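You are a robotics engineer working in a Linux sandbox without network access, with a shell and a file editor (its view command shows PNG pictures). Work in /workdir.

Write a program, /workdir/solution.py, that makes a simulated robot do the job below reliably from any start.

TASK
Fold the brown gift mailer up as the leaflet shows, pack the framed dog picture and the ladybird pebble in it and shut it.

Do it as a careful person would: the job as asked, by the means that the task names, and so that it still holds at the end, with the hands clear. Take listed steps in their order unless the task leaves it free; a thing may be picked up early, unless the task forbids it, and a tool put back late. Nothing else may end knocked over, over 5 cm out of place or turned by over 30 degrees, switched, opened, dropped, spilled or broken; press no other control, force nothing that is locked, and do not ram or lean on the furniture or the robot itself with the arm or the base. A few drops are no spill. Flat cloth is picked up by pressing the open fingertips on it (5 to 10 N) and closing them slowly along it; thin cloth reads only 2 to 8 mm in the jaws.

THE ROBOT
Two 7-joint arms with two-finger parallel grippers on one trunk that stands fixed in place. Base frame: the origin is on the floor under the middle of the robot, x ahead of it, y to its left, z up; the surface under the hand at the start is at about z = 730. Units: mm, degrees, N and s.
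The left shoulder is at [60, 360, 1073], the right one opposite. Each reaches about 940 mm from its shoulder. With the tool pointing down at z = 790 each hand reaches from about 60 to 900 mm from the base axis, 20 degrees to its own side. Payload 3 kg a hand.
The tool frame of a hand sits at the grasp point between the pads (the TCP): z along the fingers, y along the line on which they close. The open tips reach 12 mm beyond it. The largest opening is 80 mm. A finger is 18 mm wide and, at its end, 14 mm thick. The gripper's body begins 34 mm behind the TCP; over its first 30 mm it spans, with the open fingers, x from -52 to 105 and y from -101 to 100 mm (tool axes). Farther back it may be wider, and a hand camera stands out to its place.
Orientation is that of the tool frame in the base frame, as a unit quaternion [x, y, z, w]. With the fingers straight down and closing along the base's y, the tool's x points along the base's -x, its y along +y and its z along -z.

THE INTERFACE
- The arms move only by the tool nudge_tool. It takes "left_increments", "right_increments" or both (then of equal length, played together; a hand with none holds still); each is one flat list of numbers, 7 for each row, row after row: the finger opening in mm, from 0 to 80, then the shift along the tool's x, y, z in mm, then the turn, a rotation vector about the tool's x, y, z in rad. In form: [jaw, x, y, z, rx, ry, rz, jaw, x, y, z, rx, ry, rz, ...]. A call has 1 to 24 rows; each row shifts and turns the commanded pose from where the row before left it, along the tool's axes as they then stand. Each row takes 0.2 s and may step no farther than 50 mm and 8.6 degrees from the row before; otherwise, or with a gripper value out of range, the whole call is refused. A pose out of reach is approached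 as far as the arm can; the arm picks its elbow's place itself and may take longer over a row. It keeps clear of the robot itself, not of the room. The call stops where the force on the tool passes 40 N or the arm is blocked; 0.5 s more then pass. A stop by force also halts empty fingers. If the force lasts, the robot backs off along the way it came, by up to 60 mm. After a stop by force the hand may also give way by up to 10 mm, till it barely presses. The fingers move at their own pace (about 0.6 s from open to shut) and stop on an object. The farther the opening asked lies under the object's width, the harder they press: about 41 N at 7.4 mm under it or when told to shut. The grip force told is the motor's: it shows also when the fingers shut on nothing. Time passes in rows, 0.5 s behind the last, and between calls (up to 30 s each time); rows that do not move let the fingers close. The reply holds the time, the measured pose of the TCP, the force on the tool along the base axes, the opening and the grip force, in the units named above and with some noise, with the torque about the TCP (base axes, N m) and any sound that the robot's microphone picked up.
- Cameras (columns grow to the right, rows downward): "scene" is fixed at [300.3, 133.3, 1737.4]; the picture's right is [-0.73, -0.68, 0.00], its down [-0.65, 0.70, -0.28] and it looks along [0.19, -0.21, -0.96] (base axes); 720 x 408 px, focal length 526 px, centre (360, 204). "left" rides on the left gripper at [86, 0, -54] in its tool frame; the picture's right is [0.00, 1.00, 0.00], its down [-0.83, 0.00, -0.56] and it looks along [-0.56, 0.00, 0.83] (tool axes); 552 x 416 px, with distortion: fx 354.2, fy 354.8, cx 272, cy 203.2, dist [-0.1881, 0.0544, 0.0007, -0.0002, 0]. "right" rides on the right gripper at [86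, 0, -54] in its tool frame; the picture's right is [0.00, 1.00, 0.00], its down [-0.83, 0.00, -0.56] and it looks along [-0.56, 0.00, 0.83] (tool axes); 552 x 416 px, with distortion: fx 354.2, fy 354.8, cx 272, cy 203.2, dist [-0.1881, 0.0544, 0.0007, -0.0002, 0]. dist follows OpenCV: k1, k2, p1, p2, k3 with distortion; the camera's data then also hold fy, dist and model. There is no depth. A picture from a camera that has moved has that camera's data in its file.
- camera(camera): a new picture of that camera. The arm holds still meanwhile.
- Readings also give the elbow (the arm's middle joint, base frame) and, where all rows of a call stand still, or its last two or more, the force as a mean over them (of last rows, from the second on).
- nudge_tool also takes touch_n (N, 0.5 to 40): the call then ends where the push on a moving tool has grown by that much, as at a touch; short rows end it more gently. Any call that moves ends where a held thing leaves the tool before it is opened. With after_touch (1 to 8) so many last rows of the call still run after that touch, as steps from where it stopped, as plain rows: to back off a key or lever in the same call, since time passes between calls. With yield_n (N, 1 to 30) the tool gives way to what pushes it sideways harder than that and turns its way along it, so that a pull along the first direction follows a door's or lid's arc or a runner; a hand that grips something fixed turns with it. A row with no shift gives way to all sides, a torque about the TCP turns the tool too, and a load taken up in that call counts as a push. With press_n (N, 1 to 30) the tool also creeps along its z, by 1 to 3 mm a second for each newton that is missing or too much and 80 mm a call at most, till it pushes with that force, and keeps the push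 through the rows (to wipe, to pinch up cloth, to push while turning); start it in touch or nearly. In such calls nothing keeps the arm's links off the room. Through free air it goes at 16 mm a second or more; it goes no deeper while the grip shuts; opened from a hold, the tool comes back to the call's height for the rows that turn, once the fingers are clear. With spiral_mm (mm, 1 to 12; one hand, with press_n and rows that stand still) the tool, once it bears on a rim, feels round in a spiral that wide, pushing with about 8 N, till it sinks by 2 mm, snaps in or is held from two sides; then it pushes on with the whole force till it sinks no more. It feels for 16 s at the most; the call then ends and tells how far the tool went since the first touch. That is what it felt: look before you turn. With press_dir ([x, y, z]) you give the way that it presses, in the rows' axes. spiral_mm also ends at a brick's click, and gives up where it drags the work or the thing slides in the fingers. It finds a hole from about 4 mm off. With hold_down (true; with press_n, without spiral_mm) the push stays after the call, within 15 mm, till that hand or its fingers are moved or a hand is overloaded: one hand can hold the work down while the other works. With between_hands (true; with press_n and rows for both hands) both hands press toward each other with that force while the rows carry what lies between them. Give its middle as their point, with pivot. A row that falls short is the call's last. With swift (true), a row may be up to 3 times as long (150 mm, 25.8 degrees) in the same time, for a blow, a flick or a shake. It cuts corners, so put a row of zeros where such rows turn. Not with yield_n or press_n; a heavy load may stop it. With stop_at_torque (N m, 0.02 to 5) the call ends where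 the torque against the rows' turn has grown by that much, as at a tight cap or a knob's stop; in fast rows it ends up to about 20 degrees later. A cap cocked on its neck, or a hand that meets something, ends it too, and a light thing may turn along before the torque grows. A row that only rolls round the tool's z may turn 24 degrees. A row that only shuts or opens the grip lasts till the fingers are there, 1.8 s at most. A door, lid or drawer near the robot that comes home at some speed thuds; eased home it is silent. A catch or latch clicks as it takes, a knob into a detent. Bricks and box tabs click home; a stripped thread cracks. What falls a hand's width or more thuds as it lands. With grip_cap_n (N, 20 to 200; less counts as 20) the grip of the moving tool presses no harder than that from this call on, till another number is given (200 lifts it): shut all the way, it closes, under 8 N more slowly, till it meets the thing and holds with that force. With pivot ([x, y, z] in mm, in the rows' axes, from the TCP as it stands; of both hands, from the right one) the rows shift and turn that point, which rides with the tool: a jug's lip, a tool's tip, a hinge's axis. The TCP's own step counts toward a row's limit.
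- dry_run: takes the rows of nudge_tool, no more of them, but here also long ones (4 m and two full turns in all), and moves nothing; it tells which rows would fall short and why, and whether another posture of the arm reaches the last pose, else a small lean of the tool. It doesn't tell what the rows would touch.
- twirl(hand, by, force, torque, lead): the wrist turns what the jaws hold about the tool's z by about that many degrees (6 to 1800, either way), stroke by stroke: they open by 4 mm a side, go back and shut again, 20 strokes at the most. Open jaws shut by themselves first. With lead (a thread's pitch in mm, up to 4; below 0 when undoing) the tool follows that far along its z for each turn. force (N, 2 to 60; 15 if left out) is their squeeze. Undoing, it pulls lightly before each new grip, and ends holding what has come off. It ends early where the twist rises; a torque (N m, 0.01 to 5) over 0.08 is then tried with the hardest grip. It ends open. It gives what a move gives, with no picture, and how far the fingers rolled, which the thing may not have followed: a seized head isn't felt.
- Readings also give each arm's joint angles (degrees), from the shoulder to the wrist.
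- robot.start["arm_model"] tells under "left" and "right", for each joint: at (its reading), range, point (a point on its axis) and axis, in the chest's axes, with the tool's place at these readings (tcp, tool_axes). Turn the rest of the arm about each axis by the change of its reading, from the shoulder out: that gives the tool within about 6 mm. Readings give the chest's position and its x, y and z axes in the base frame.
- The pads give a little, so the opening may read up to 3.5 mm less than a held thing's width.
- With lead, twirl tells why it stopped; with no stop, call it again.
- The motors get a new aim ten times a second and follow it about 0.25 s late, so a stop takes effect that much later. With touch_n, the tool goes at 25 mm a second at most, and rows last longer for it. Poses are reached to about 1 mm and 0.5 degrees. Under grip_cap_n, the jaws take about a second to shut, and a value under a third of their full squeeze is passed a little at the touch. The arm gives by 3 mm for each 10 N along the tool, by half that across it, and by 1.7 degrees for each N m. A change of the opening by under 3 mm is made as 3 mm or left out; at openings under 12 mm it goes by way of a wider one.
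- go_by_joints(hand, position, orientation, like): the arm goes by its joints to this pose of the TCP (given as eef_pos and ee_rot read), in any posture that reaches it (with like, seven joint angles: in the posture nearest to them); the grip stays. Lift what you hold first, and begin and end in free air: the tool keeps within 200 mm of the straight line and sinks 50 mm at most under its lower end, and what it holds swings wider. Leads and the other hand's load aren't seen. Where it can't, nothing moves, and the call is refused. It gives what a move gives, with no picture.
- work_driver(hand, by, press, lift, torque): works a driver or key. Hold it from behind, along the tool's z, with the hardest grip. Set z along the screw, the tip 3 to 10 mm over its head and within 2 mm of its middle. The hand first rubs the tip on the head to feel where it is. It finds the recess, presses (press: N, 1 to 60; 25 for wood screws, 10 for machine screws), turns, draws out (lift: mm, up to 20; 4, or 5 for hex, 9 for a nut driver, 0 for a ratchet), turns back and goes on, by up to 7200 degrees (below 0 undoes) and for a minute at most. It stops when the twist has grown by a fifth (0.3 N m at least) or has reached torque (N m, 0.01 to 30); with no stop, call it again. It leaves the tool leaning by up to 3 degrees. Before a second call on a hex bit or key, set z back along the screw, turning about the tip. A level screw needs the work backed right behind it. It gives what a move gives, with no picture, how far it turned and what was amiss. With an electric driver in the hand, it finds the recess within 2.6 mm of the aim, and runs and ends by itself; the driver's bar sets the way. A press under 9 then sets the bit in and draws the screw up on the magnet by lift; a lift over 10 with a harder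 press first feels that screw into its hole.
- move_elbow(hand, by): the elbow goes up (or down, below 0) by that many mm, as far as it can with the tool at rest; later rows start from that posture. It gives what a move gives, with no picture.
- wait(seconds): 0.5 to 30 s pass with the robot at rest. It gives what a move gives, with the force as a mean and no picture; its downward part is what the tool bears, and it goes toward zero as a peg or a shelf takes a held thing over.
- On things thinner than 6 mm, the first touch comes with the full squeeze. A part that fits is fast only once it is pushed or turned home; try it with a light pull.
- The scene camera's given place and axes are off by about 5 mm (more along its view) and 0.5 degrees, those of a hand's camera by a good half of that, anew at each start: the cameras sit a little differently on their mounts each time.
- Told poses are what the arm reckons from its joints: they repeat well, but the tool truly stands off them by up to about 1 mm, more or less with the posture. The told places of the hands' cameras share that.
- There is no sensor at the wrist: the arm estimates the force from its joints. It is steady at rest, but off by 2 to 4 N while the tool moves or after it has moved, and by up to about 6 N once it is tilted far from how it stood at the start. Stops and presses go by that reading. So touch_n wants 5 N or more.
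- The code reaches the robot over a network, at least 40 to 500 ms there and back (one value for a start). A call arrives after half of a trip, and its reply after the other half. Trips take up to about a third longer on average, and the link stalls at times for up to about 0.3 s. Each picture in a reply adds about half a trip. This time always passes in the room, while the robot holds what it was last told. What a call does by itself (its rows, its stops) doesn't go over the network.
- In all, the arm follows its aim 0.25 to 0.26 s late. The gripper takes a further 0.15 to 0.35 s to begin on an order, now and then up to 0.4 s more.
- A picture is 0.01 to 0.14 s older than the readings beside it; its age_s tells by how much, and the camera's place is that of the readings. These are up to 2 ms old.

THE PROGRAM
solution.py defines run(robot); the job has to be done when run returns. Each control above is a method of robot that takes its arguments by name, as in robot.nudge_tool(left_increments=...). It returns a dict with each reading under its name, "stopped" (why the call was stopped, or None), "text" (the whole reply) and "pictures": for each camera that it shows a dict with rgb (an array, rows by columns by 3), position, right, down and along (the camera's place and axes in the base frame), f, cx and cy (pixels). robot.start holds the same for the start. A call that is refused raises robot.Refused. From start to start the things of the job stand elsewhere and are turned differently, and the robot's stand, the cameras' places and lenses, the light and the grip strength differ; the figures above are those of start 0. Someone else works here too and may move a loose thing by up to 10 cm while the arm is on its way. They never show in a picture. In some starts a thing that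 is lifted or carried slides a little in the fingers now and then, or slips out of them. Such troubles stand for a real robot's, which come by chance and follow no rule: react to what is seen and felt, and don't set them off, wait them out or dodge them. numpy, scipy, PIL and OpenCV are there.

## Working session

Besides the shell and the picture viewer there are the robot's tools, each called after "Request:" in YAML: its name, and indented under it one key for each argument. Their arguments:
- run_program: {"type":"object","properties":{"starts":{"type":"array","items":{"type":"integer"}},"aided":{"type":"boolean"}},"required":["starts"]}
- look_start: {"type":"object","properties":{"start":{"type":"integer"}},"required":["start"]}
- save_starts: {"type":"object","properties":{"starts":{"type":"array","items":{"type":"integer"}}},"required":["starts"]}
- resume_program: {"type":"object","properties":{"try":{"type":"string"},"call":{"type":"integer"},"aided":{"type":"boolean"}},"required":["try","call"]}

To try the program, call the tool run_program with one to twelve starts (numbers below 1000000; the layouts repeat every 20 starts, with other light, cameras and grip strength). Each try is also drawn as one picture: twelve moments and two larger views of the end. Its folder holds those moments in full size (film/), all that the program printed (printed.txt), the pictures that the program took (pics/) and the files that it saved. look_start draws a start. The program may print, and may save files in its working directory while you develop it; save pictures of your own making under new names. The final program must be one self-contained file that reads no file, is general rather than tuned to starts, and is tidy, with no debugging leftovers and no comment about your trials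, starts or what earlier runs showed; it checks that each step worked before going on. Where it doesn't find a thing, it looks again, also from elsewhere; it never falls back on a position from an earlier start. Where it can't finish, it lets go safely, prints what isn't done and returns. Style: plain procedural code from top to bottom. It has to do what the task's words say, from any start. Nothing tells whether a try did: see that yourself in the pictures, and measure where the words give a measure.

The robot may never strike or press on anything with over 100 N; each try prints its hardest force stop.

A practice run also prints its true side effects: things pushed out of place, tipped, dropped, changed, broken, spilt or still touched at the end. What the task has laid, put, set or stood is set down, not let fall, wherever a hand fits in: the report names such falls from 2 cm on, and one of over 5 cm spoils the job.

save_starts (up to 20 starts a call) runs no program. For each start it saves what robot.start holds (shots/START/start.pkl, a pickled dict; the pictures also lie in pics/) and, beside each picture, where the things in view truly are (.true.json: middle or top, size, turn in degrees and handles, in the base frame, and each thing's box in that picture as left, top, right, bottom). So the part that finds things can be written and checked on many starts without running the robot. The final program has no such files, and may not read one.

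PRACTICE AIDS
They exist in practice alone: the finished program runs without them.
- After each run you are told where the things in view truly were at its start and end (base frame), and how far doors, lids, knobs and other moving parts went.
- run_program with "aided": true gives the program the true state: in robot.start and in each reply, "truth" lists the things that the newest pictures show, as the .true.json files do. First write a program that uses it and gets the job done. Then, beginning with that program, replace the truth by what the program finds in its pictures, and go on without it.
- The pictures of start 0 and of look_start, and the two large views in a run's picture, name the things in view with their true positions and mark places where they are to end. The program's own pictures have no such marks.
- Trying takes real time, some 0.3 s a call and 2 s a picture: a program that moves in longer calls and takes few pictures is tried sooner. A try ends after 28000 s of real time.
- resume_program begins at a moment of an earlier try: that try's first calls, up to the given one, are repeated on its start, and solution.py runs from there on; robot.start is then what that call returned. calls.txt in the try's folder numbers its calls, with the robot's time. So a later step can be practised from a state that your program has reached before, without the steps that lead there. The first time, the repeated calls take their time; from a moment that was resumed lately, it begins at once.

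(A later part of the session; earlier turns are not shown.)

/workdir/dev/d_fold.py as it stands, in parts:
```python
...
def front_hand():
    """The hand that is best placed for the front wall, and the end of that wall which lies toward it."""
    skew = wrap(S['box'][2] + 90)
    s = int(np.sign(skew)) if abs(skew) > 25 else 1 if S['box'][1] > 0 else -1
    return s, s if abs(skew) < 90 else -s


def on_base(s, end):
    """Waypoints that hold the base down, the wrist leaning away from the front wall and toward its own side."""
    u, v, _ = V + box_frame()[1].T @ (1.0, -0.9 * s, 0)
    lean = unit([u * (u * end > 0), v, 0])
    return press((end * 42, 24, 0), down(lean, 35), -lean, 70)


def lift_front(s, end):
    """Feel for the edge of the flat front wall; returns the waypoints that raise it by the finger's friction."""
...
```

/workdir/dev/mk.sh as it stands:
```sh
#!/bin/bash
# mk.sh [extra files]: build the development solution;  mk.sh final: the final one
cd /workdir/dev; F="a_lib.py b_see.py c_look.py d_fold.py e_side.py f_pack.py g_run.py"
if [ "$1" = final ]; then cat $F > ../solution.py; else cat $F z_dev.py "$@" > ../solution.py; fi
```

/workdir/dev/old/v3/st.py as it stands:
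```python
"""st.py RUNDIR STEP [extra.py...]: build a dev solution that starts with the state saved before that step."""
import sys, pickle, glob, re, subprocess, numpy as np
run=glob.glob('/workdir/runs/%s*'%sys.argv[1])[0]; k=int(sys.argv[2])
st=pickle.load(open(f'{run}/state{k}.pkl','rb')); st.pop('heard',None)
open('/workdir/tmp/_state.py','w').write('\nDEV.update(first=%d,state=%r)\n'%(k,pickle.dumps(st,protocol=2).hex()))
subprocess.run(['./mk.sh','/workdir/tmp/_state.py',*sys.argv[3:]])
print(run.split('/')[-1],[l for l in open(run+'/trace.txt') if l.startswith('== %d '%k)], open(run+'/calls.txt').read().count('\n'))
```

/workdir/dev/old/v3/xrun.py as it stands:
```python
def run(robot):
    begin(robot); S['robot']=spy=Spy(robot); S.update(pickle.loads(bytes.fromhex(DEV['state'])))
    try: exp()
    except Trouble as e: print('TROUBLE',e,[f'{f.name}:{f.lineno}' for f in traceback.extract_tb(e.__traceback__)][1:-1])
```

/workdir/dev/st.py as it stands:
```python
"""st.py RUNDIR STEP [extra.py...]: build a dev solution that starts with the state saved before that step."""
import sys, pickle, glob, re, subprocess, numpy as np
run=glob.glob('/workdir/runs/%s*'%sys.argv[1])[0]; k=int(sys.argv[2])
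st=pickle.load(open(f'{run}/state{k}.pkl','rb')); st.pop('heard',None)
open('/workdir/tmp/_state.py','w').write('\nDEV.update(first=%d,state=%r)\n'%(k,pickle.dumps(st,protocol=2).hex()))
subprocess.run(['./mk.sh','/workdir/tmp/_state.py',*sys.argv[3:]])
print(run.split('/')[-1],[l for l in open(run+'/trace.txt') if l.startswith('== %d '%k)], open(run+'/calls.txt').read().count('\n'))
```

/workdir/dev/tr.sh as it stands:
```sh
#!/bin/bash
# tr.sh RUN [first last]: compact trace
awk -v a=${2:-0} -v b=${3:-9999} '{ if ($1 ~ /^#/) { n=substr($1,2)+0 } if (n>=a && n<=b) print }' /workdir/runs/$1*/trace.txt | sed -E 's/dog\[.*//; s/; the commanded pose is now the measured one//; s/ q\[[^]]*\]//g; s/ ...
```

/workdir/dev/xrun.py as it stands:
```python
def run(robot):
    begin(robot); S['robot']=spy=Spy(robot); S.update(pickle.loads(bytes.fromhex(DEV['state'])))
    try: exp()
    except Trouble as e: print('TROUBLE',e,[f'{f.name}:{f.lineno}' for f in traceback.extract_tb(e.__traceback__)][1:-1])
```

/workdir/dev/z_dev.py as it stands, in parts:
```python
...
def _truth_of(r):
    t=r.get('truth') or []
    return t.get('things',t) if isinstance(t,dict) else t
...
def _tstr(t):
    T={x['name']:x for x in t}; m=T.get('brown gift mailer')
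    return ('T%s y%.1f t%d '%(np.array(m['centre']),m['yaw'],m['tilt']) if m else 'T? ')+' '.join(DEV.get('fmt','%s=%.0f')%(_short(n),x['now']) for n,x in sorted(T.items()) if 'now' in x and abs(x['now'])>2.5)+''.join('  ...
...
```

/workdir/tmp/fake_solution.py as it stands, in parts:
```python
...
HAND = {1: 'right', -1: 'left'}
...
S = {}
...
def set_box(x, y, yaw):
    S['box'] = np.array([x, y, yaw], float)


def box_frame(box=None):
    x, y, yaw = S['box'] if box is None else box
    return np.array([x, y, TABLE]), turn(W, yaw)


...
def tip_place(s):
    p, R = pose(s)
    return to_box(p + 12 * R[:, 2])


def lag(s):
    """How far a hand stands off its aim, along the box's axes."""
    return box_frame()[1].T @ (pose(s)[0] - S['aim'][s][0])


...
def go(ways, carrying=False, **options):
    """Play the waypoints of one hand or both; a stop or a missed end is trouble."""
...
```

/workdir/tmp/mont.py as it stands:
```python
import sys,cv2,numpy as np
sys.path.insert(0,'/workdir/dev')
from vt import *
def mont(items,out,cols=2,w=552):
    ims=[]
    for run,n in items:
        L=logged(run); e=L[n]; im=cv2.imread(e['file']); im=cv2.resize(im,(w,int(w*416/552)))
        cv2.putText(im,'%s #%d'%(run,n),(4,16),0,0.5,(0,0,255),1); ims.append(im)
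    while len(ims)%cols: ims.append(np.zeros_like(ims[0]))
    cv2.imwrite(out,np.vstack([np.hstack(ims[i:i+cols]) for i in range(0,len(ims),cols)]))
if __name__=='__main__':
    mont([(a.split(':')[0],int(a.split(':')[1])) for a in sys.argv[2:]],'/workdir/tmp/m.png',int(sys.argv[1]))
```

```bash
cd /workdir/dev; for k in 100 101 103 105 106 107 109 110 114 115; do echo "-- $k"; grep -hE "fold_front:7(4[0-9]|5[0-8])" ../runs/058_start$k/trace.txt | grep nudge | sed -E 's/^(#[0-9]+) t[0-9]+ nudge fold_front:([0-9]+)(>lift_front:[0-9]+)? +\|([lr]) tip(\[[^]]*\]) F(\[[^]]*\]).*\|\| T\[([0-9]+)\. +(-?[0-9]+)\..*\] y(-?[0-9]+)\.0 t[0-9]+ (front=[0-9]+)?.*/\2\4\5\6 \7,\8,\9/' | sed -E 's/ +/ /g; s/\[ /[/g' | grep -vE "^74[0-9]" | head -16 | tr '\n' ';' | cut -c1-700; echo; done; sed -n 741,761p ../runs/058_start100/solution.py | cut -c1-60 | nl -v741 | grep -E "go\(|way ="
```

```text
-- 100
#37 t56 nudge fold_front:744>locate:561>retire:534 |r tip[210. 70.4 319.5] F[0 1 1] o79.9 g0 q[20 -23 -11 144 4 57 -82] |l tip[-217.1 -73. 320.2] F[2 0 -3] o79.5 g0 q[24 -18 -2 140 8 55 -73] || T[470. -55. 731.] y-109.0 t0 dog[470, -394, 738]/180/0 pebble[476, 394, 740]/0/0;752l[-49.5 -124.6 15.5][1 -1 -2] 470,-55,-109;752l[-49.6 -124.1 3.5][1 -4 2] 470,-55,-109;752l[-50.3 -153.8 1.6][1 -8 3] 470,-55,-109;756l[-48.6 -60.5 31.7][2 -1 4] 475,-57,-111;758l[-99.9 -107. 158.8][1 -3 -3] 475,-56,-111;

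-- 101
752l[-50.2 -124.9 15.9][-1 0 0] 444,26,-148;752l[-50.2 -124.6 4. ][0 -2 5] 444,26,-148;752l[-50.3 -153. 2.3][1 -5 0] 444,26,-148;756l[-50.3 -61.8 30.1][1 1 4] 446,24,-149;758l[-100.5 -107.8 158.4][-1 1 -3] 446,25,-149;

-- 103
752r[49.6 -124.9 17. ][0 0 1] 472,77,-75;752r[49.9 -124.4 3.8][1 -2 8] 472,77,-75;752r[50.6 -153.5 2. ][1 -5 1] 472,77,-75;756r[49.7 -63.2 28.2][0 0 1] 477,78,-73;758r[99.3 -107.8 157.8][0 0 0] 477,78,-74;#58 t108 nudge fold_front:744>locate:561>retire:534 |r tip[242.2 -71.4 320.2] F[1 0 0] o80.1 g0 q[24 -17 -3 139 8 55 -73] |l tip[-189.2 54.9 319.7] F[0 1 -1] o80.1 g0 q[22 -22 -12 143 4 57 -82] || T[476. 78. 732.] y-74.0 t0 dog[474, -397, 738]/-180/0 pebble[475, 396, 740]/-2/0;752r[49.4 -125. 16.8][0 0 2] 476,78,-74;752r[49.9 -124. 3.6][0 -5 10] 476,77,-74;752r[50.8 -153. 1.3][0 -5 2] 476,77,-73;756r[49.7 -62.4 28.3][-1 -4 2] 477,77,-73;758r[100. -107.4 157.1][-1 1 0] 477,77,-73;

-- 105
752r[49.9 -124.8 15.4][2 -2 1] 438,61,-102;752r[49.9 -124.1 3.8][1 -2 4] 438,61,-102;752r[50.7 -153. 2.5][1 -6 1] 439,61,-102;756r[50.6 -61.3 28.7][-1 0 0] 443,60,-101;758r[100.7 -106.8 158.6][0 -2 1] 442,60,-101;752r[49.1 -125.5 15.4][1 0 1] 441,60,-101;752r[50.9 -124.5 3.9][3 -2 7] 441,60,-101;752r[51.2 -153.6 2.3][3 -6 2] 442,59,-101;756r[50. -62.6 29.8][0 -5 2] 443,59,-100;758r[100.9 -107.6 158.6][0 -2 0] 443,59,-100;

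-- 106
#37 t59 nudge fold_front:744>locate:561>retire:534 |r tip[220.1 -45.6 319.7] F[0 1 -1] o80.1 g0 q[24 -13 -16 135 5 57 -84] |l tip[-219.9 46.2 320.1] F[3 0 0] o80.1 g0 q[21 -9 -2 131 9 56 -76] || T[524. -48. 731.] y-79.0 t0 dog[569, -395, 738]/-180/0 pebble[572, 395, 740]/-1/0;752l[-49. -125.7 16.2][1 1 0] 524,-48,-79;752l[-50.1 -124.4 3.8][0 -1 7] 524,-47,-79;752l[-50.8 -153.2 1.9][1 -4 1] 524,-47,-79;756l[-50.5 -149.7 16.2][3 -1 0] 528,-47,-80;752l[-49.7 -123.6 15.6][1 0 1] 529,-44,-80;752l[-49.5 -124.9 3.8][-1 -1 7] 529,-44,-80;752l[-49.3 -153. 1.8][1 -4 1] 529,-44,-80;756l[-49.8 -62.7 28.1][1 0 1] 532,-43,-82;758l[-99.9 -107.8 157.9][1 0 0] 532,-43,-82;#82 t153 nudge fold_front:744>locate

-- 107
#37 t64 nudge fold_front:744>locate:561>retire:534 |r tip[222.2 52.5 319.7] F[-2 0 1] o80.2 g0 q[28 -23 -5 145 7 55 -70] |l tip[-218.5 -39.4 319.2] F[0 1 -1] o79.8 g0 q[11 -28 -1 148 8 58 -85] || T[434. 53. 731.] y-102.0 t0 dog[472, -395, 738]/180/0;752r[50.1 -124.8 15.6][-2 -1 0] 434,53,-102;752r[49.9 -124.5 3.8][0 -4 7] 434,53,-102;752r[50.4 -153.5 2.3][1 -3 -1] 435,53,-101;756r[48.7 -61.6 30.9][0 0 5] 439,52,-100;758r[100.1 -107. 158.6][0 1 0] 439,52,-100;

-- 109
752r[49.3 -125.7 15.5][0 2 1] 376,26,-112;752r[50. -124.3 4. ][1 -1 7] 376,26,-112;752r[51.4 -152. 2.4][3 -7 1] 377,26,-112;756r[49.3 -58.5 30.5][0 -1 4] 381,25,-110;758r[100.7 -104.1 158.6][-1 0 0] 381,25,-111;

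-- 110
752l[-48.3 -124.5 16.1][0 -1 2] 505,12,-128;752l[-50.8 -124.7 4.6][-1 -3 7] 505,12,-128;752l[-51.3 -154. 2.5][-1 -7 1] 506,13,-129;756l[-50.3 -61.6 29.4][1 -2 4] 510,10,-130;758l[-100.3 -106.7 158.1][-1 0 0] 510,10,-130;

-- 114
752l[-50.6 -124.2 15.3][0 0 0] 595,4,-120;752l[-50.3 -123.7 4.1][-2 -2 5] 595,4,-120;752l[-50.5 -153.5 2.8][-2 -7 2] 595,4,-120;756l[-50.9 -62. 28.9][-1 0 -1] 600,2,-122;758l[-100.1 -107.1 158.7][0 1 -1] 599,3,-121;752l[-49.6 -123.9 15.5][-1 -1 0] 598,4,-121;752l[-49.7 -124.2 4.4][0 -3 5] 598,4,-121;752l[-49.8 -152.7 2.4][-1 -4 0] 599,4,-121;756l[-49.2 -61.5 28.9][0 -1 3] 600,4,-122;758l[-100.2 -107.3 158.2][-1 1 -1] 600,4,-122;

-- 115
752r[49.5 -124.7 16.7][1 0 1] 446,128,-88;752r[49.4 -123.8 3.6][4 -2 8] 446,128,-88;752r[49.9 -151.7 1.5][2 -4 2] 446,128,-88;756r[48.9 -61.8 29.3][0 -1 6] 451,128,-86;758r[99.4 -107.4 157.2][0 1 1] 451,128,-86;

   741	        go({s: [against((end * 50, -95, 100), -V, -W, end * 
   742	        go({-s: [above(hold[0], 60 * W), hold[0]]})
   749	    go({-s: hold})
   752	        way = lift_front(s, end)
   754	        way = sweep(hinge, -V, W, 53, np.linspace(start - 8,
   755	        way = [above(way[0], (0, -25, 60)), above(way[0], -2
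   756	    go({s: way + sweep(hinge, -V, W, 48, (90, 100, 110, 120,
   758	    go({s: [shifted(s, (0, -20, 25), 12), shifted(s, (0, -45
   760	    go({-s: [above(hold[1], 0 * W, 6), hold[0]]})
```

```bash
cd /workdir/dev; W=220 DROP='s/ \|\| T/ T/; s/fold_front:[0-9]+>//' ./tr.sh 058_start114 32 42 | grep -vE "go_by|retire"; sed -n 32,42p ../runs/058_start114/calls.txt | tr '\n' ';'; grep -h "fold_front:749" ../runs/058_*/trace.txt | sed -E 's/^(#[0-9]+).*\|([lr]) tip(\[[^]]*\]) F(\[[^]]*\]).*/\1\2\4/' | tr '\n' ' '
```

```text
#32 t50 fold_front:741  |l tip[ -50.8 -138.3 99.7] F[-1 -1 0] o59.8 g0  T[595.   4. 731.] y-120.0 t0  
#33 t54 fold_front:742  |r tip[41. 17.5 94.7] F[0 0 0] o70.1 g0  T[595.   4. 731.] y-120.0 t0  
#34 cam left fold_front:743 T[595.   4. 731.] y-120.0 t0  
   fit 0.10 [ 594.1    3.7 -119.8]  
   fit 0.61 [ 595.7    5.4 -119.8]  
#35 t59 fold_front:749  |r tip[41.4 17.2 8.1] F[ 7 -2 19] o69.8 g0  T[595.   4. 731.] y-120.0 t0  
#36 t60 lift_front:713  |l tip[ -50.6 -124.2 15.3] F[0 0 0] o59.8 g0  T[595.   4. 731.] y-120.0 t0  
#37 t62 lift_front:715  |l tip[ -50.3 -123.7 4.1] F[-2 -2 5] o59.5 g0  T[595.   4. 731.] y-120.0 t0  
#38 t66 lift_front:718  |l tip[ -50.5 -153.5 2.8] F[-2 -7 2] o58.8 g0  T[595.   4. 731.] y-120.0 t0  
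#39 t71 fold_front:756  |l tip[-50.9 -62. 28.9] F[-1 0 -1] o59.8 g0  T[600.   2. 731.] y-122.0 t0 front=13 
#40 t84 wait pause:215   T[599.   3. 731.] y-121.0 t0 front=13 
#41 t86 fold_front:758  |l tip[-100.1 -107.1 158.7] F[ 0 1 -1] o59.8 g0  T[599.   3. 731.] y-121.0 t0 front=13 
32 49.9 s nudge_tool;33 54.2 s nudge_tool;34 54.3 s camera;35 58.6 s nudge_tool;36 60.1 s nudge_tool;37 62.0 s nudge_tool;38 65.9 s nudge_tool;39 71.3 s nudge_tool;40 84.0 s wait;41 86.2 s nudge_tool;42 88.1 s go_by_joints;#40r[1 1 7] #41r[ 3 -1 21] #35r[ 5 3 21] #35l[-1 -3 21] #61l[ 2 -1 7] #62l[-3 -3 22] #35l[-2 -5 20] #56l[-4 -4 19] #40r[ 3 -2 15] #41r[ 4 -4 21] #59r[ 0 -1 19] #85r[ 2 -4 12] #86r[ 3 -4 16] #40l[-2 -4 18] #41l[-2 -6 24] #35l[-1 -8 26] #35r[ 5 0 20] #35r[ 7 -2 19] #56r[ 5 0 16] #24l[-4 -7 20] 
```

```bash
cd /workdir/dev; cat > /workdir/tmp/e1.py <<'EOF'

def show(tag,s):
    r=S['reply']; M=box_frame()[1]; T={x['name']:x for x in _truth_of(r)}
    f=lambda h:np.round(M.T@r[HAND[h]+'_ft_force']).astype(int)
    P=[np.array(x['centre'][:2]) for n,x in sorted(T.items()) if n.endswith(('inner wall','tuck flap'))]
    print(tag,'tip',tip_place(s)[1:],'lag',lag(s)[1:],'F',f(s),'hold',tip_place(-s),f(-s),_tstr(_truth_of(r)).split('dog')[0][1:])
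def exp():
    set_box(595.7,5.4,-119.8); s,end=front_hand()
    go({-s:on_base(-s,-end)}); show('held',s)
    way=lift_front(s,end); show('edge',s)
    for k,w in enumerate(way[:13]):
        go({s:[w]}); show(k,s)
EOF
python3 st.py 058_start114 3 /workdir/tmp/e1.py xrun.py
```

```text
058_start114 ['== 3 fold the front wall from call 28\n'] 367
```

Request:
resume_program:
  try: "058_start114"
  call: 34
  aided: true

```text
start 114: the program ran to its end; ended at 77 s after 17 calls; force stops 0; side effects: gift box is still touched; gift box right side is still touched; picture: runs/059_start114/film.png
truly, at the start (base frame, mm): brown gift mailer middle [595.0, 4.0, 731.0], turned -120.0 degrees; framed dog picture middle [660.0, -269.0, 738.0], turned 35.0 degrees; brown gift mailer inside top [598.0, 2.0, 733.0], turned -120.0 degrees; ladybird pebble middle [685.0, 271.0, 740.0], turned -73.0 degrees; brown gift mailer left front ear middle [577.0, 132.0, 731.0], turned to -0.0 degrees (shut 90.0, open 0.0); brown gift mailer left wall top middle [667.0, 130.0, 731.0], turned to -0.0 degrees (shut 90.0, open 0.0); brown gift mailer left inner wall middle [683.0, 158.0, 731.0], turned to -0.0 degrees (shut 90.0, open 0.0); brown gift mailer front wall middle [525.0, 44.0, 731.0], turned to 0.0 degrees (shut 90.0, open 0.0); brown gift mailer left outer wall middle [651.0, 102.0, 731.0], turned to -0.0 degrees (shut 90.0, open 0.0); brown gift mailer right inner wall middle [506.0, -150.0, 731.0], turned to -0.0 degrees (shut 90.0, open 0.0); brown gift mailer right wall top middle [522.0, -123.0, 731.0], turned to -0.0 degrees (shut 90.0, open 0.0); brown gift mailer right back ear middle [613.0, -125.0, 731.0], turned to 0.0 degrees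 (shut 90.0, open 0.0); brown gift mailer right outer wall middle [539.0, -94.0, 731.0], turned to -0.0 degrees (shut 90.0, open 0.0); brown gift mailer right lid wing middle [688.0, -157.0, 731.0], turned to 0.0 degrees (shut 90.0, open 0.0); brown gift mailer right front ear middle [475.0, -45.0, 731.0], turned to -0.0 degrees (shut 90.0, open 0.0); brown gift mailer left back ear middle [715.0, 53.0, 731.0], turned to 0.0 degrees (shut 90.0, open 0.0)
truly, at the end (base frame, mm): brown gift mailer middle [598.0, 3.0, 731.0], turned -121.0 degrees; framed dog picture middle [573.0, -396.0, 738.0], turned 0.0 degrees; brown gift mailer inside top [601.0, 1.0, 733.0], turned -121.0 degrees; brown gift mailer back wall middle [668.0, -39.0, 732.0], turned to 0.2 degrees (shut 90.0, open 0.0); brown gift mailer right outer wall middle [540.0, -94.0, 732.0], turned to 0.0 degrees (shut 90.0, open 0.0); brown gift mailer front wall middle [529.0, 45.0, 736.0], turned to 8.5 degrees (shut 90.0, open 0.0); brown gift mailer left front ear middle [583.0, 132.0, 736.0], turned to 0.0 degrees (shut 90.0, open 0.0); brown gift mailer right back ear middle [613.0, -126.0, 732.0], turned to 0.0 degrees (shut 90.0, open 0.0); brown gift mailer right wall top middle [523.0, -122.0, 732.0], turned to -0.0 degrees (shut 90.0, open 0.0); brown gift mailer right front ear middle [477.0, -44.0, 736.0], turned to 0.0 degrees (shut 90.0, open 0.0); brown gift mailer right inner wall middle [506.0, -149.0, 732.0], turned to -0.0 degrees (shut 90.0, open 0.0); brown gift mailer lid middle [735.0, -80.0, 732.0], turned to -0.0 degrees (shut 90.0, open 0.0); brown gift mailer right lid wing middle [687.0, -160.0, 732.0], turned to 0.0 degrees (shut 90.0, open 0.0); brown gift mailer left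 outer wall middle [656.0, 100.0, 732.0], turned to 0.0 degrees (shut 90.0, open 0.0); brown gift mailer left inner wall middle [690.0, 156.0, 732.0], turned to -0.0 degrees (shut 90.0, open 0.0); brown gift mailer left lid wing middle [784.0, 0.0, 732.0], turned to -0.0 degrees (shut 90.0, open 0.0)
truly, parts that move: brown gift mailer left front ear turns from 90 (shut) to 0 (open) degrees: -0 at the start, -0 to -0 on the way, 0 at the end; brown gift mailer left wall top turns from 90 (shut) to 0 (open) degrees: -0 at the start, -0 to -0 on the way, -0 at the end; brown gift mailer left inner wall turns from 90 (shut) to 0 (open) degrees: -0 at the start, -0 to -0 on the way, -0 at the end; brown gift mailer front wall turns from 90 (shut) to 0 (open) degrees: 0 at the start, 0 to 29.4 on the way, 8.5 at the end; brown gift mailer left outer wall turns from 90 (shut) to 0 (open) degrees: -0 at the start, -0 to -0 on the way, 0 at the end; brown gift mailer right inner wall turns from 90 (shut) to 0 (open) degrees: -0 at the start, -0 to -0 on the way, -0 at the end; brown gift mailer right wall top turns from 90 (shut) to 0 (open) degrees: -0 at the start, -0 to -0 on the way, -0 at the end; brown gift mailer right back ear turns from 90 (shut) to 0 (open) degrees: 0 at the start, 0 to 0 on the way, 0 at the end
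held tip [-139.6  100.1] lag [-0.2  0.2] F [-1  0  0] hold [41.3 17.8  8.2] [ 4  0 16] [595.   4. 731.] y-120.0 t0  
edge tip [-153.5    2.5] lag [-2.1  0.7] F [-2 -6  1] hold [41.1 18.   8.2] [ 4 -1 16] [595.   4. 731.] y-120.0 t0  
0 tip [-153.     2.4] lag [-2.   1.9] F [-2 -8  4] hold [41.1 18.2  8.2] [ 4  0 16] [595.   4. 731.] y-120.0 t0  
1 tip [-152.     2.3] lag [-2.4  1.5] F [-3 -9  4] hold [41.  18.8  8.1] [ 4  1 15] [596.   4. 731.] y-120.0 t0  
2 tip [-151.9    2.4] lag [-2.5  0.6] F [-4 -9  2] hold [41.  18.8  8.1] [ 4  1 16] [596.   4. 731.] y-120.0 t0  
3 tip [-151.9    3.2] lag [-2.6 -0.7] F [-2 -6 -2] hold [40.8 19.   8.1] [ 4  1 16] [596.   4. 731.] y-120.0 t0  
4 tip [-151.6    7.5] lag [-2.8 -0.5] F [-4 -6 -1] hold [40.9 19.   8.1] [ 4  1 15] [596.   3. 731.] y-120.0 t0 front=5 
5 tip [-150.5   11.6] lag [-2.9 -1.5] F [-4 -6 -2] hold [40.8 19.2  8.1] [ 4  1 16] [597.   3. 731.] y-121.0 t0 front=9 
6 tip [-148.9   15.6] lag [-3. -2.] F [-4 -6 -3] hold [40.9 19.4  8.1] [ 4  2 15] [597.   3. 732.] y-121.0 t0 front=14 
7 tip [-146.6   19.5] lag [-2.8 -1.4] F [-5 -6 -4] hold [41.  19.8  8.1] [ 4  2 14] [597.   3. 732.] y-121.0 t0 front=20 
8 tip [-143.6   23.3] lag [-2.6 -0.8] F [-4 -6 -3] hold [40.9 19.9  8.1] [ 5  2 18] [598.   3. 731.] y-121.0 t0 front=26 
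9 tip [-140.7   24.9] lag [-3.2 -0.5] F [-5 -6 -2] hold [40.9 19.9  8. ] [ 4  2 17] [598.   3. 731.] y-121.0 t0 front=29 
10 tip [-133.8   26.7] lag [-0.   1.1] F [-1  0 -2] hold [40.8 20.   8. ] [ 4  2 17] [598.   3. 731.] y-121.0 t0 front=8 
11 tip [-129.9   27.7] lag [ 0.1 -0.1] F [ 0  1 -2] hold [40.8 19.9  8. ] [ 3  2 17] [598.   3. 731.] y-121.0 t0 front=8 
12 tip [-125.3   30.3] lag [0.3 0.5] F [-2  0 -2] hold [40.8 19.9  8. ] [ 4  2 17] [598.   3. 731.] y-121.0 t0 front=8
```

```bash
cd /workdir/dev; W=170 DROP='s/ \|\| T/ T/; s/fold_front:[0-9]+>//' ./tr.sh 058_start106 31 92 | grep -E "fit|lift_front|fold_front:7(49|56|43)" | sed -E 's/ o[0-9.]+ g[0-9]+//'; python3 /workdir/tmp/mont.py 3 058_start106:34 058_start114:34 058_start101:34
```

```text
   fit 0.95 [523.8 -47.9 -78.3]  
#34 cam left fold_front:743 T[524. -48. 731.] y-79.0 t0  
   fit 0.31 [522.7 -44.9 -78.1]  
   fit 0.04 [411.2  38.8 139.6]  
   fit 0.96 [523.6 -47.6 -78.3]  
#40 t65 fold_front:749  |r tip[39.5 17.6 8. ] F[ 3 -2 15]  T[524. -48. 731.] y-79.0 t0  
#41 t66 fold_front:749  |r tip[39.5 17.6 8. ] F[ 4 -4 21]  T[524. -48. 731.] y-79.0 t0  
#42 t68 lift_front:713  |l tip[ -49. -125.7 16.2] F[1 1 0]  T[524. -48. 731.] y-79.0 t0  
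#43 t70 lift_front:715  |l tip[ -50.1 -124.4 3.8] F[ 0 -1 7]  T[524. -47. 731.] y-79.0 t0  
#44 t74 lift_front:718  |l tip[ -50.8 -153.2 1.9] F[ 1 -4 1]  T[524. -47. 731.] y-79.0 t0  
#45 t76 fold_front:756  |l tip[ -50.5 -149.7 16.2] F[ 3 -1 0] STOP row 9 (right hand): the force on the tool passed its limit at 40 N (the readings are from afte
   fit 0.95 [528.6 -44.4 -79.7]  
#58 cam left fold_front:743 T[529. -44. 732.] y-80.0 t0  pebble[572, 395, 740]/-1/0
   fit 0.54 [527.7 -41.  -79.7]  
#59 t100 fold_front:749  |r tip[37. 17.5 8.2] F[ 0 -1 19]  T[529. -44. 731.] y-80.0 t0  pebble[572, 395, 740]/-1/0
#60 t101 lift_front:713  |l tip[ -49.7 -123.6 15.6] F[1 0 1]  T[529. -44. 731.] y-80.0 t0  pebble[572, 395, 740]/-1/0
#61 t103 lift_front:715  |l tip[ -49.5 -124.9 3.8] F[-1 -1 7]  T[529. -44. 731.] y-80.0 t0  pebble[572, 395, 740]/-1/0
#62 t107 lift_front:718  |l tip[ -49.3 -153. 1.8] F[ 1 -4 1]  T[529. -44. 731.] y-80.0 t0  pebble[572, 395, 740]/-1/0
#63 t112 fold_front:756  |l tip[-49.8 -62.7 28.1] F[1 0 1]  T[532. -43. 731.] y-82.0 t0  pebble[572, 395, 740]/-1/0
   fit 0.80 [531.2 -43.5 -81.2] front=51 
   fit 0.96 [531.2 -43.5 -81.2]  
   fit 0.96 [531.2 -43.7 -81.2]  
#79 cam left fold_front:743 T[531. -44. 732.] y-82.0 t0  pebble[572, 395, 740]/-1/0
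   fit 0.41 [530.8 -43.2 -81. ]  
   fit 0.09 [454.4  -8.7 119.2]  
   fit 0.96 [531.2 -43.7 -81.2]  
#85 t159 fold_front:749  |r tip[39.2 19.6 8.3] F[ 2 -4 12]  T[531. -44. 731.] y-82.0 t0  
#86 t160 fold_front:749  |r tip[39.2 19.6 8.2] F[ 3 -4 16]  T[531. -44. 731.] y-82.0 t0  
#87 t162 lift_front:713  |l tip[ -49.2 -127.2 15.3] F[ 1 -1 1]  T[531. -44. 731.] y-82.0 t0  
#88 t164 lift_front:715  |l tip[ -49.9 -123. 4.2] F[-1 -2 6]  T[531. -44. 731.] y-82.0 t0  
#89 t168 lift_front:718  |l tip[ -50.3 -152.7 2.3] F[ 0 -6 0]  T[532. -43. 731.] y-82.0 t0  
#90 t173 fold_front:756  |l tip[-50.1 -61.1 27.8] F[0 0 1]  T[539. -43. 731.] y-84.0 t0 front=11 
```

View /workdir/tmp/m.png

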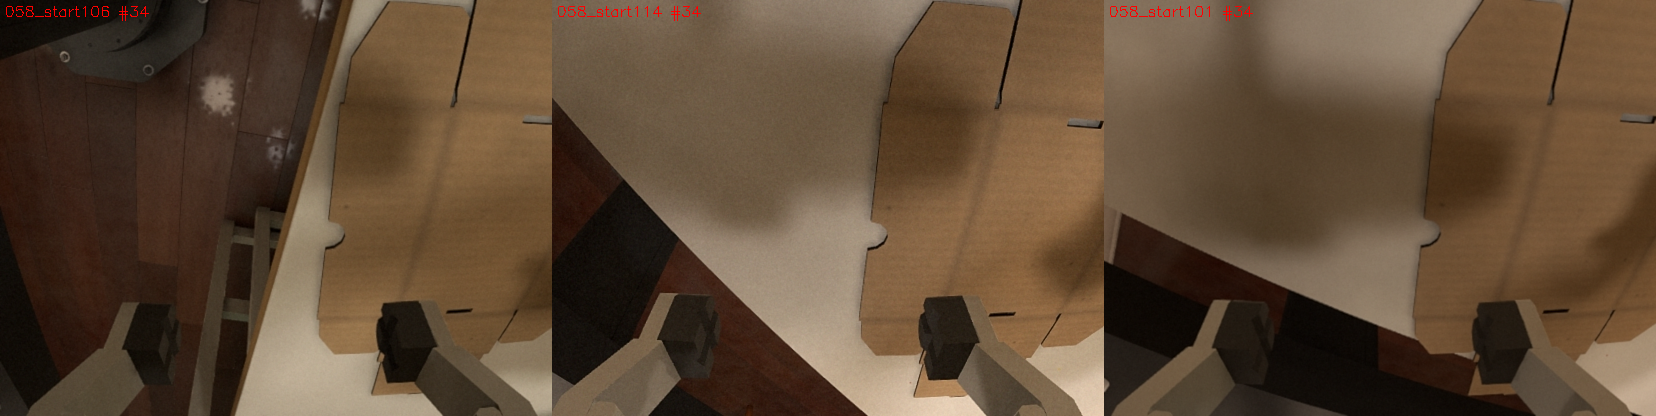

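```bash
cd /workdir/dev; wc -l *.py; cat a_lib.py
```

```text
  224 a_lib.py
  293 b_see.py
  164 c_look.py
  207 d_fold.py
  166 e_side.py
  202 f_pack.py
  110 fake.py
   14 fam.py
   22 ff.py
   54 g_run.py
  112 kin.py
   46 model.py
   37 opt.py
   30 r1.py
    7 st.py
   16 t1.py
   19 vis.py
   46 vt.py
    8 x1.py
    4 xrun.py
   60 z_dev.py
 1841 total
import re

import cv2
import numpy as np
from scipy.optimize import least_squares, minimize
from scipy.spatial.transform import Rotation

TABLE = 730.0
HAND = {1: 'right', -1: 'left'}
U, V, W = np.eye(3)
S = {}

# Joint angles from which each kind of step stays clear of the joints' ends and of the other arm.
POSTURE = {
    'side': (20, 0, 10, 155, 0, 25, 30),
    'wall': (0, 0, 38, 155, -12, 20, -40),
    'level': (25, 15, -32, 140, 82, 83, 25),
    'behind': (0, 20, 10, 130, 0, 80, -150),
    'look': (20, -14, -8, 135, -2, 50, -74),
    'top': (25, 10, 5, 150, 0, 20, -55),
    'tuck': (0, 45, 12, 100, 60, 80, -80),
}

# Width between the jaws, grip's offset from the middle, place across the box and the fingertips' height there.
THINGS = {
    'picture': dict(width=56, offset=12, u=19.5, w=18.5),
    'pebble': dict(width=40, offset=0, u=-27.5, w=21),
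}


class Trouble(Exception):
    """A step did not go as it should."""


def require(condition, complaint):
    if not condition:
        raise Trouble(complaint)


# ---------------------------------------------------------------- geometry

def unit(v):
    v = np.asarray(v, float)
    return v / np.linalg.norm(v)


def turn(axis, deg):
    return cv2.Rodrigues(unit(axis) * np.radians(deg))[0]


def wrap(deg, period=360):
    return (deg + period / 2) % period - period / 2


def mix(a, b, deg):
    """The direction that lies deg degrees from a toward b."""
    return np.cos(np.radians(deg)) * a + np.sin(np.radians(deg)) * b


def axes(z, x):
    """Tool axes with the fingers along z and the camera toward x."""
    z = unit(z)
    x = unit(x - z * np.dot(x, z))
    return np.column_stack([x, np.cross(z, x), z])


def down(toward=U, deg=0):
    """Finger direction of a hand whose wrist leans deg degrees toward a side."""
    return -mix(W, toward, deg)


def set_box(x, y, yaw):
    S['box'] = np.array([x, y, yaw], float)


def box_frame(box=None):
    x, y, yaw = S['box'] if box is None else box
    return np.array([x, y, TABLE]), turn(W, yaw)


def to_box(p):
    origin, frame = box_frame()
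    return frame.T @ (p - origin)


def tip(point, z, x, jaw, pace=45, spot=(0, 0), box=None):
    """Waypoint (place, axes, opening, mm a row) that puts a spot of the fingertips' end plane at a point of the box frame."""
    origin, frame = box_frame(box)
    R = frame @ axes(z, x)
    return origin + frame @ np.asarray(point, float) - R @ [spot[0], spot[1], 12], R, jaw, pace


def against(point, normal, z, x, jaw, pace, finger):
    """Waypoint at which the finger on the side `finger` touches a face with this outward normal."""
    R = axes(z, x)
    lean_x, lean_y = np.clip(-4 * (normal @ R[:, :2]), -1, 1)
    middle = np.sign(finger @ R[:, 1]) * (jaw / 2 + 7)
    return tip(point, z, x, jaw, pace, (8 * lean_x, middle + 7 * lean_y))


def above(waypoint, by, pace=45):
    """A waypoint shifted along the box's axes."""
    return waypoint[0] + box_frame()[1] @ np.asarray(by, float), waypoint[1], waypoint[2], pace


def sweep(hinge, flat, up, radius, angles, z, x, jaw, finger, pace=23):
    """Waypoints that push a flap round its hinge, from the direction flat toward up."""
    normals = [mix(flat, up, a - 90) for a in angles]
    return [against(hinge + radius * mix(flat, up, a) + 1.5 * n, n, z, x, jaw, pace, finger) for a, n in zip(angles, normals)]


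# ---------------------------------------------------------------- moving

def take(reply):
    S['reply'] = reply
    return reply


def pose(s):
    reply = S['reply']
    return np.array(reply[HAND[s] + '_eef_pos'], float), Rotation.from_quat(reply[HAND[s] + '_ee_rot']).as_matrix()


def tip_place(s):
    p, R = pose(s)
    return to_box(p + 12 * R[:, 2])


def lag(s):
    """How far a hand stands off its aim, along the box's axes."""
    return box_frame()[1].T @ (pose(s)[0] - S['aim'][s][0])


def opening(s):
    return S['reply'][HAND[s] + '_opening']


def rest(s):
    """Take the measured pose of a hand as its aim."""
    S['aim'][s] = pose(s) + (S['aim'][s][2],)


def shifted(s, by=(0, 0, 0), pace=45, jaw=None):
    """Waypoint at the hand's present aim, shifted along the box's axes."""
    p, R, now = S['aim'][s]
    return p + box_frame()[1] @ np.asarray(by, float), R, now if jaw is None else jaw, pace


def cut(s, way):
    """Cut a list of waypoints into one pose for each row."""
    p, R, _ = S['aim'][s]
    poses = []
    for p1, R1, jaw, pace in way:
        spin = Rotation.from_matrix(R.T @ R1).as_rotvec()
        n = max(np.linalg.norm(p1 - p) / pace, np.degrees(np.linalg.norm(spin)) / np.clip(pace, 3, 8.3))
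        n = max(1, int(np.ceil(n - 1e-6)))
        poses += [(p + (p1 - p) * i / n, R @ Rotation.from_rotvec(spin * i / n).as_matrix(), jaw) for i in range(1, n + 1)]
        p, R = p1, R1
    return poses


def rows(s, poses):
    p, R, _ = S['aim'][s]
    flat = []
    for p1, R1, jaw in poses:
        flat += [jaw, *(R.T @ (p1 - p)), *Rotation.from_matrix(R.T @ R1).as_rotvec()]
        p, R = p1, R1
    return [float(value) for value in flat]


def go(ways, carrying=False, **options):
    """Play the waypoints of one hand or both; a stop or a missed end is trouble."""
    plan = {s: cut(s, way) for s, way in ways.items()}
    n = max(len(poses) for poses in plan.values())
    plan = {s: (poses + poses[-1:] * n)[:n] for s, poses in plan.items()}
    for first in range(0, n, 24):
        part = {s: poses[first:first + 24] for s, poses in plan.items()}
        reply = take(S['robot'].nudge_tool(**{HAND[s] + '_increments': rows(s, part[s]) for s in part}, **options))
        S['heard'] += reply['text']
        S['aim'].update({s: part[s][-1] for s in part})
        stop = reply['stopped']
        if stop or any(np.linalg.norm(lag(s)) > 16 for s in part):
            aims = dict(S['aim'])
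            for s in HAND:
                rest(s)
            if carrying or 'left the tool' not in str(stop):
                raise Trouble(stop or 'a hand fell short')
            row = re.search(r'row (\d+)', stop)
            done = min(first + (int(row.group(1)) if row else 24), n) - 1
            return go({s: [p + (45,) for p in (plan[s][done:] if s in plan else [aims[s]])] for s in HAND}, **options)


def feel(s, way):
    """Move a hand until it, or what it holds, touches something."""
    try:
        go({s: way}, carrying=True, touch_n=9)
    except Trouble as trouble:
        if 'as much as was asked' not in str(trouble):
            raise


def ready(s, waypoint, posture):
    """Go by the joints to a waypoint in free air, so that the arm starts a step from a known posture."""
    p, R = waypoint[:2]
    try:
        take(S['robot'].go_by_joints(hand=HAND[s], position=p.tolist(), orientation=Rotation.from_matrix(R).as_quat().tolist(),
                                     like=list(POSTURE[posture])))
    except S['robot'].Refused:
        return go({s: [waypoint]})
    rest(s)
    require(not S['reply']['stopped'], S['reply']['stopped'])


def pause(seconds):
    take(S['robot'].wait(seconds=seconds))


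def begin(robot):
    S.update(robot=robot, reply=robot.start, heard='', folds=dict.fromkeys(PANELS, 0.0), locked=set(), things={}, lifted={},
             mount={name: np.zeros(6) for name in HAND.values()})
    set_box(470, 0, -90)
    S['aim'] = {s: pose(s) + (float(np.clip(opening(s), 0, 80)),) for s in HAND}
```

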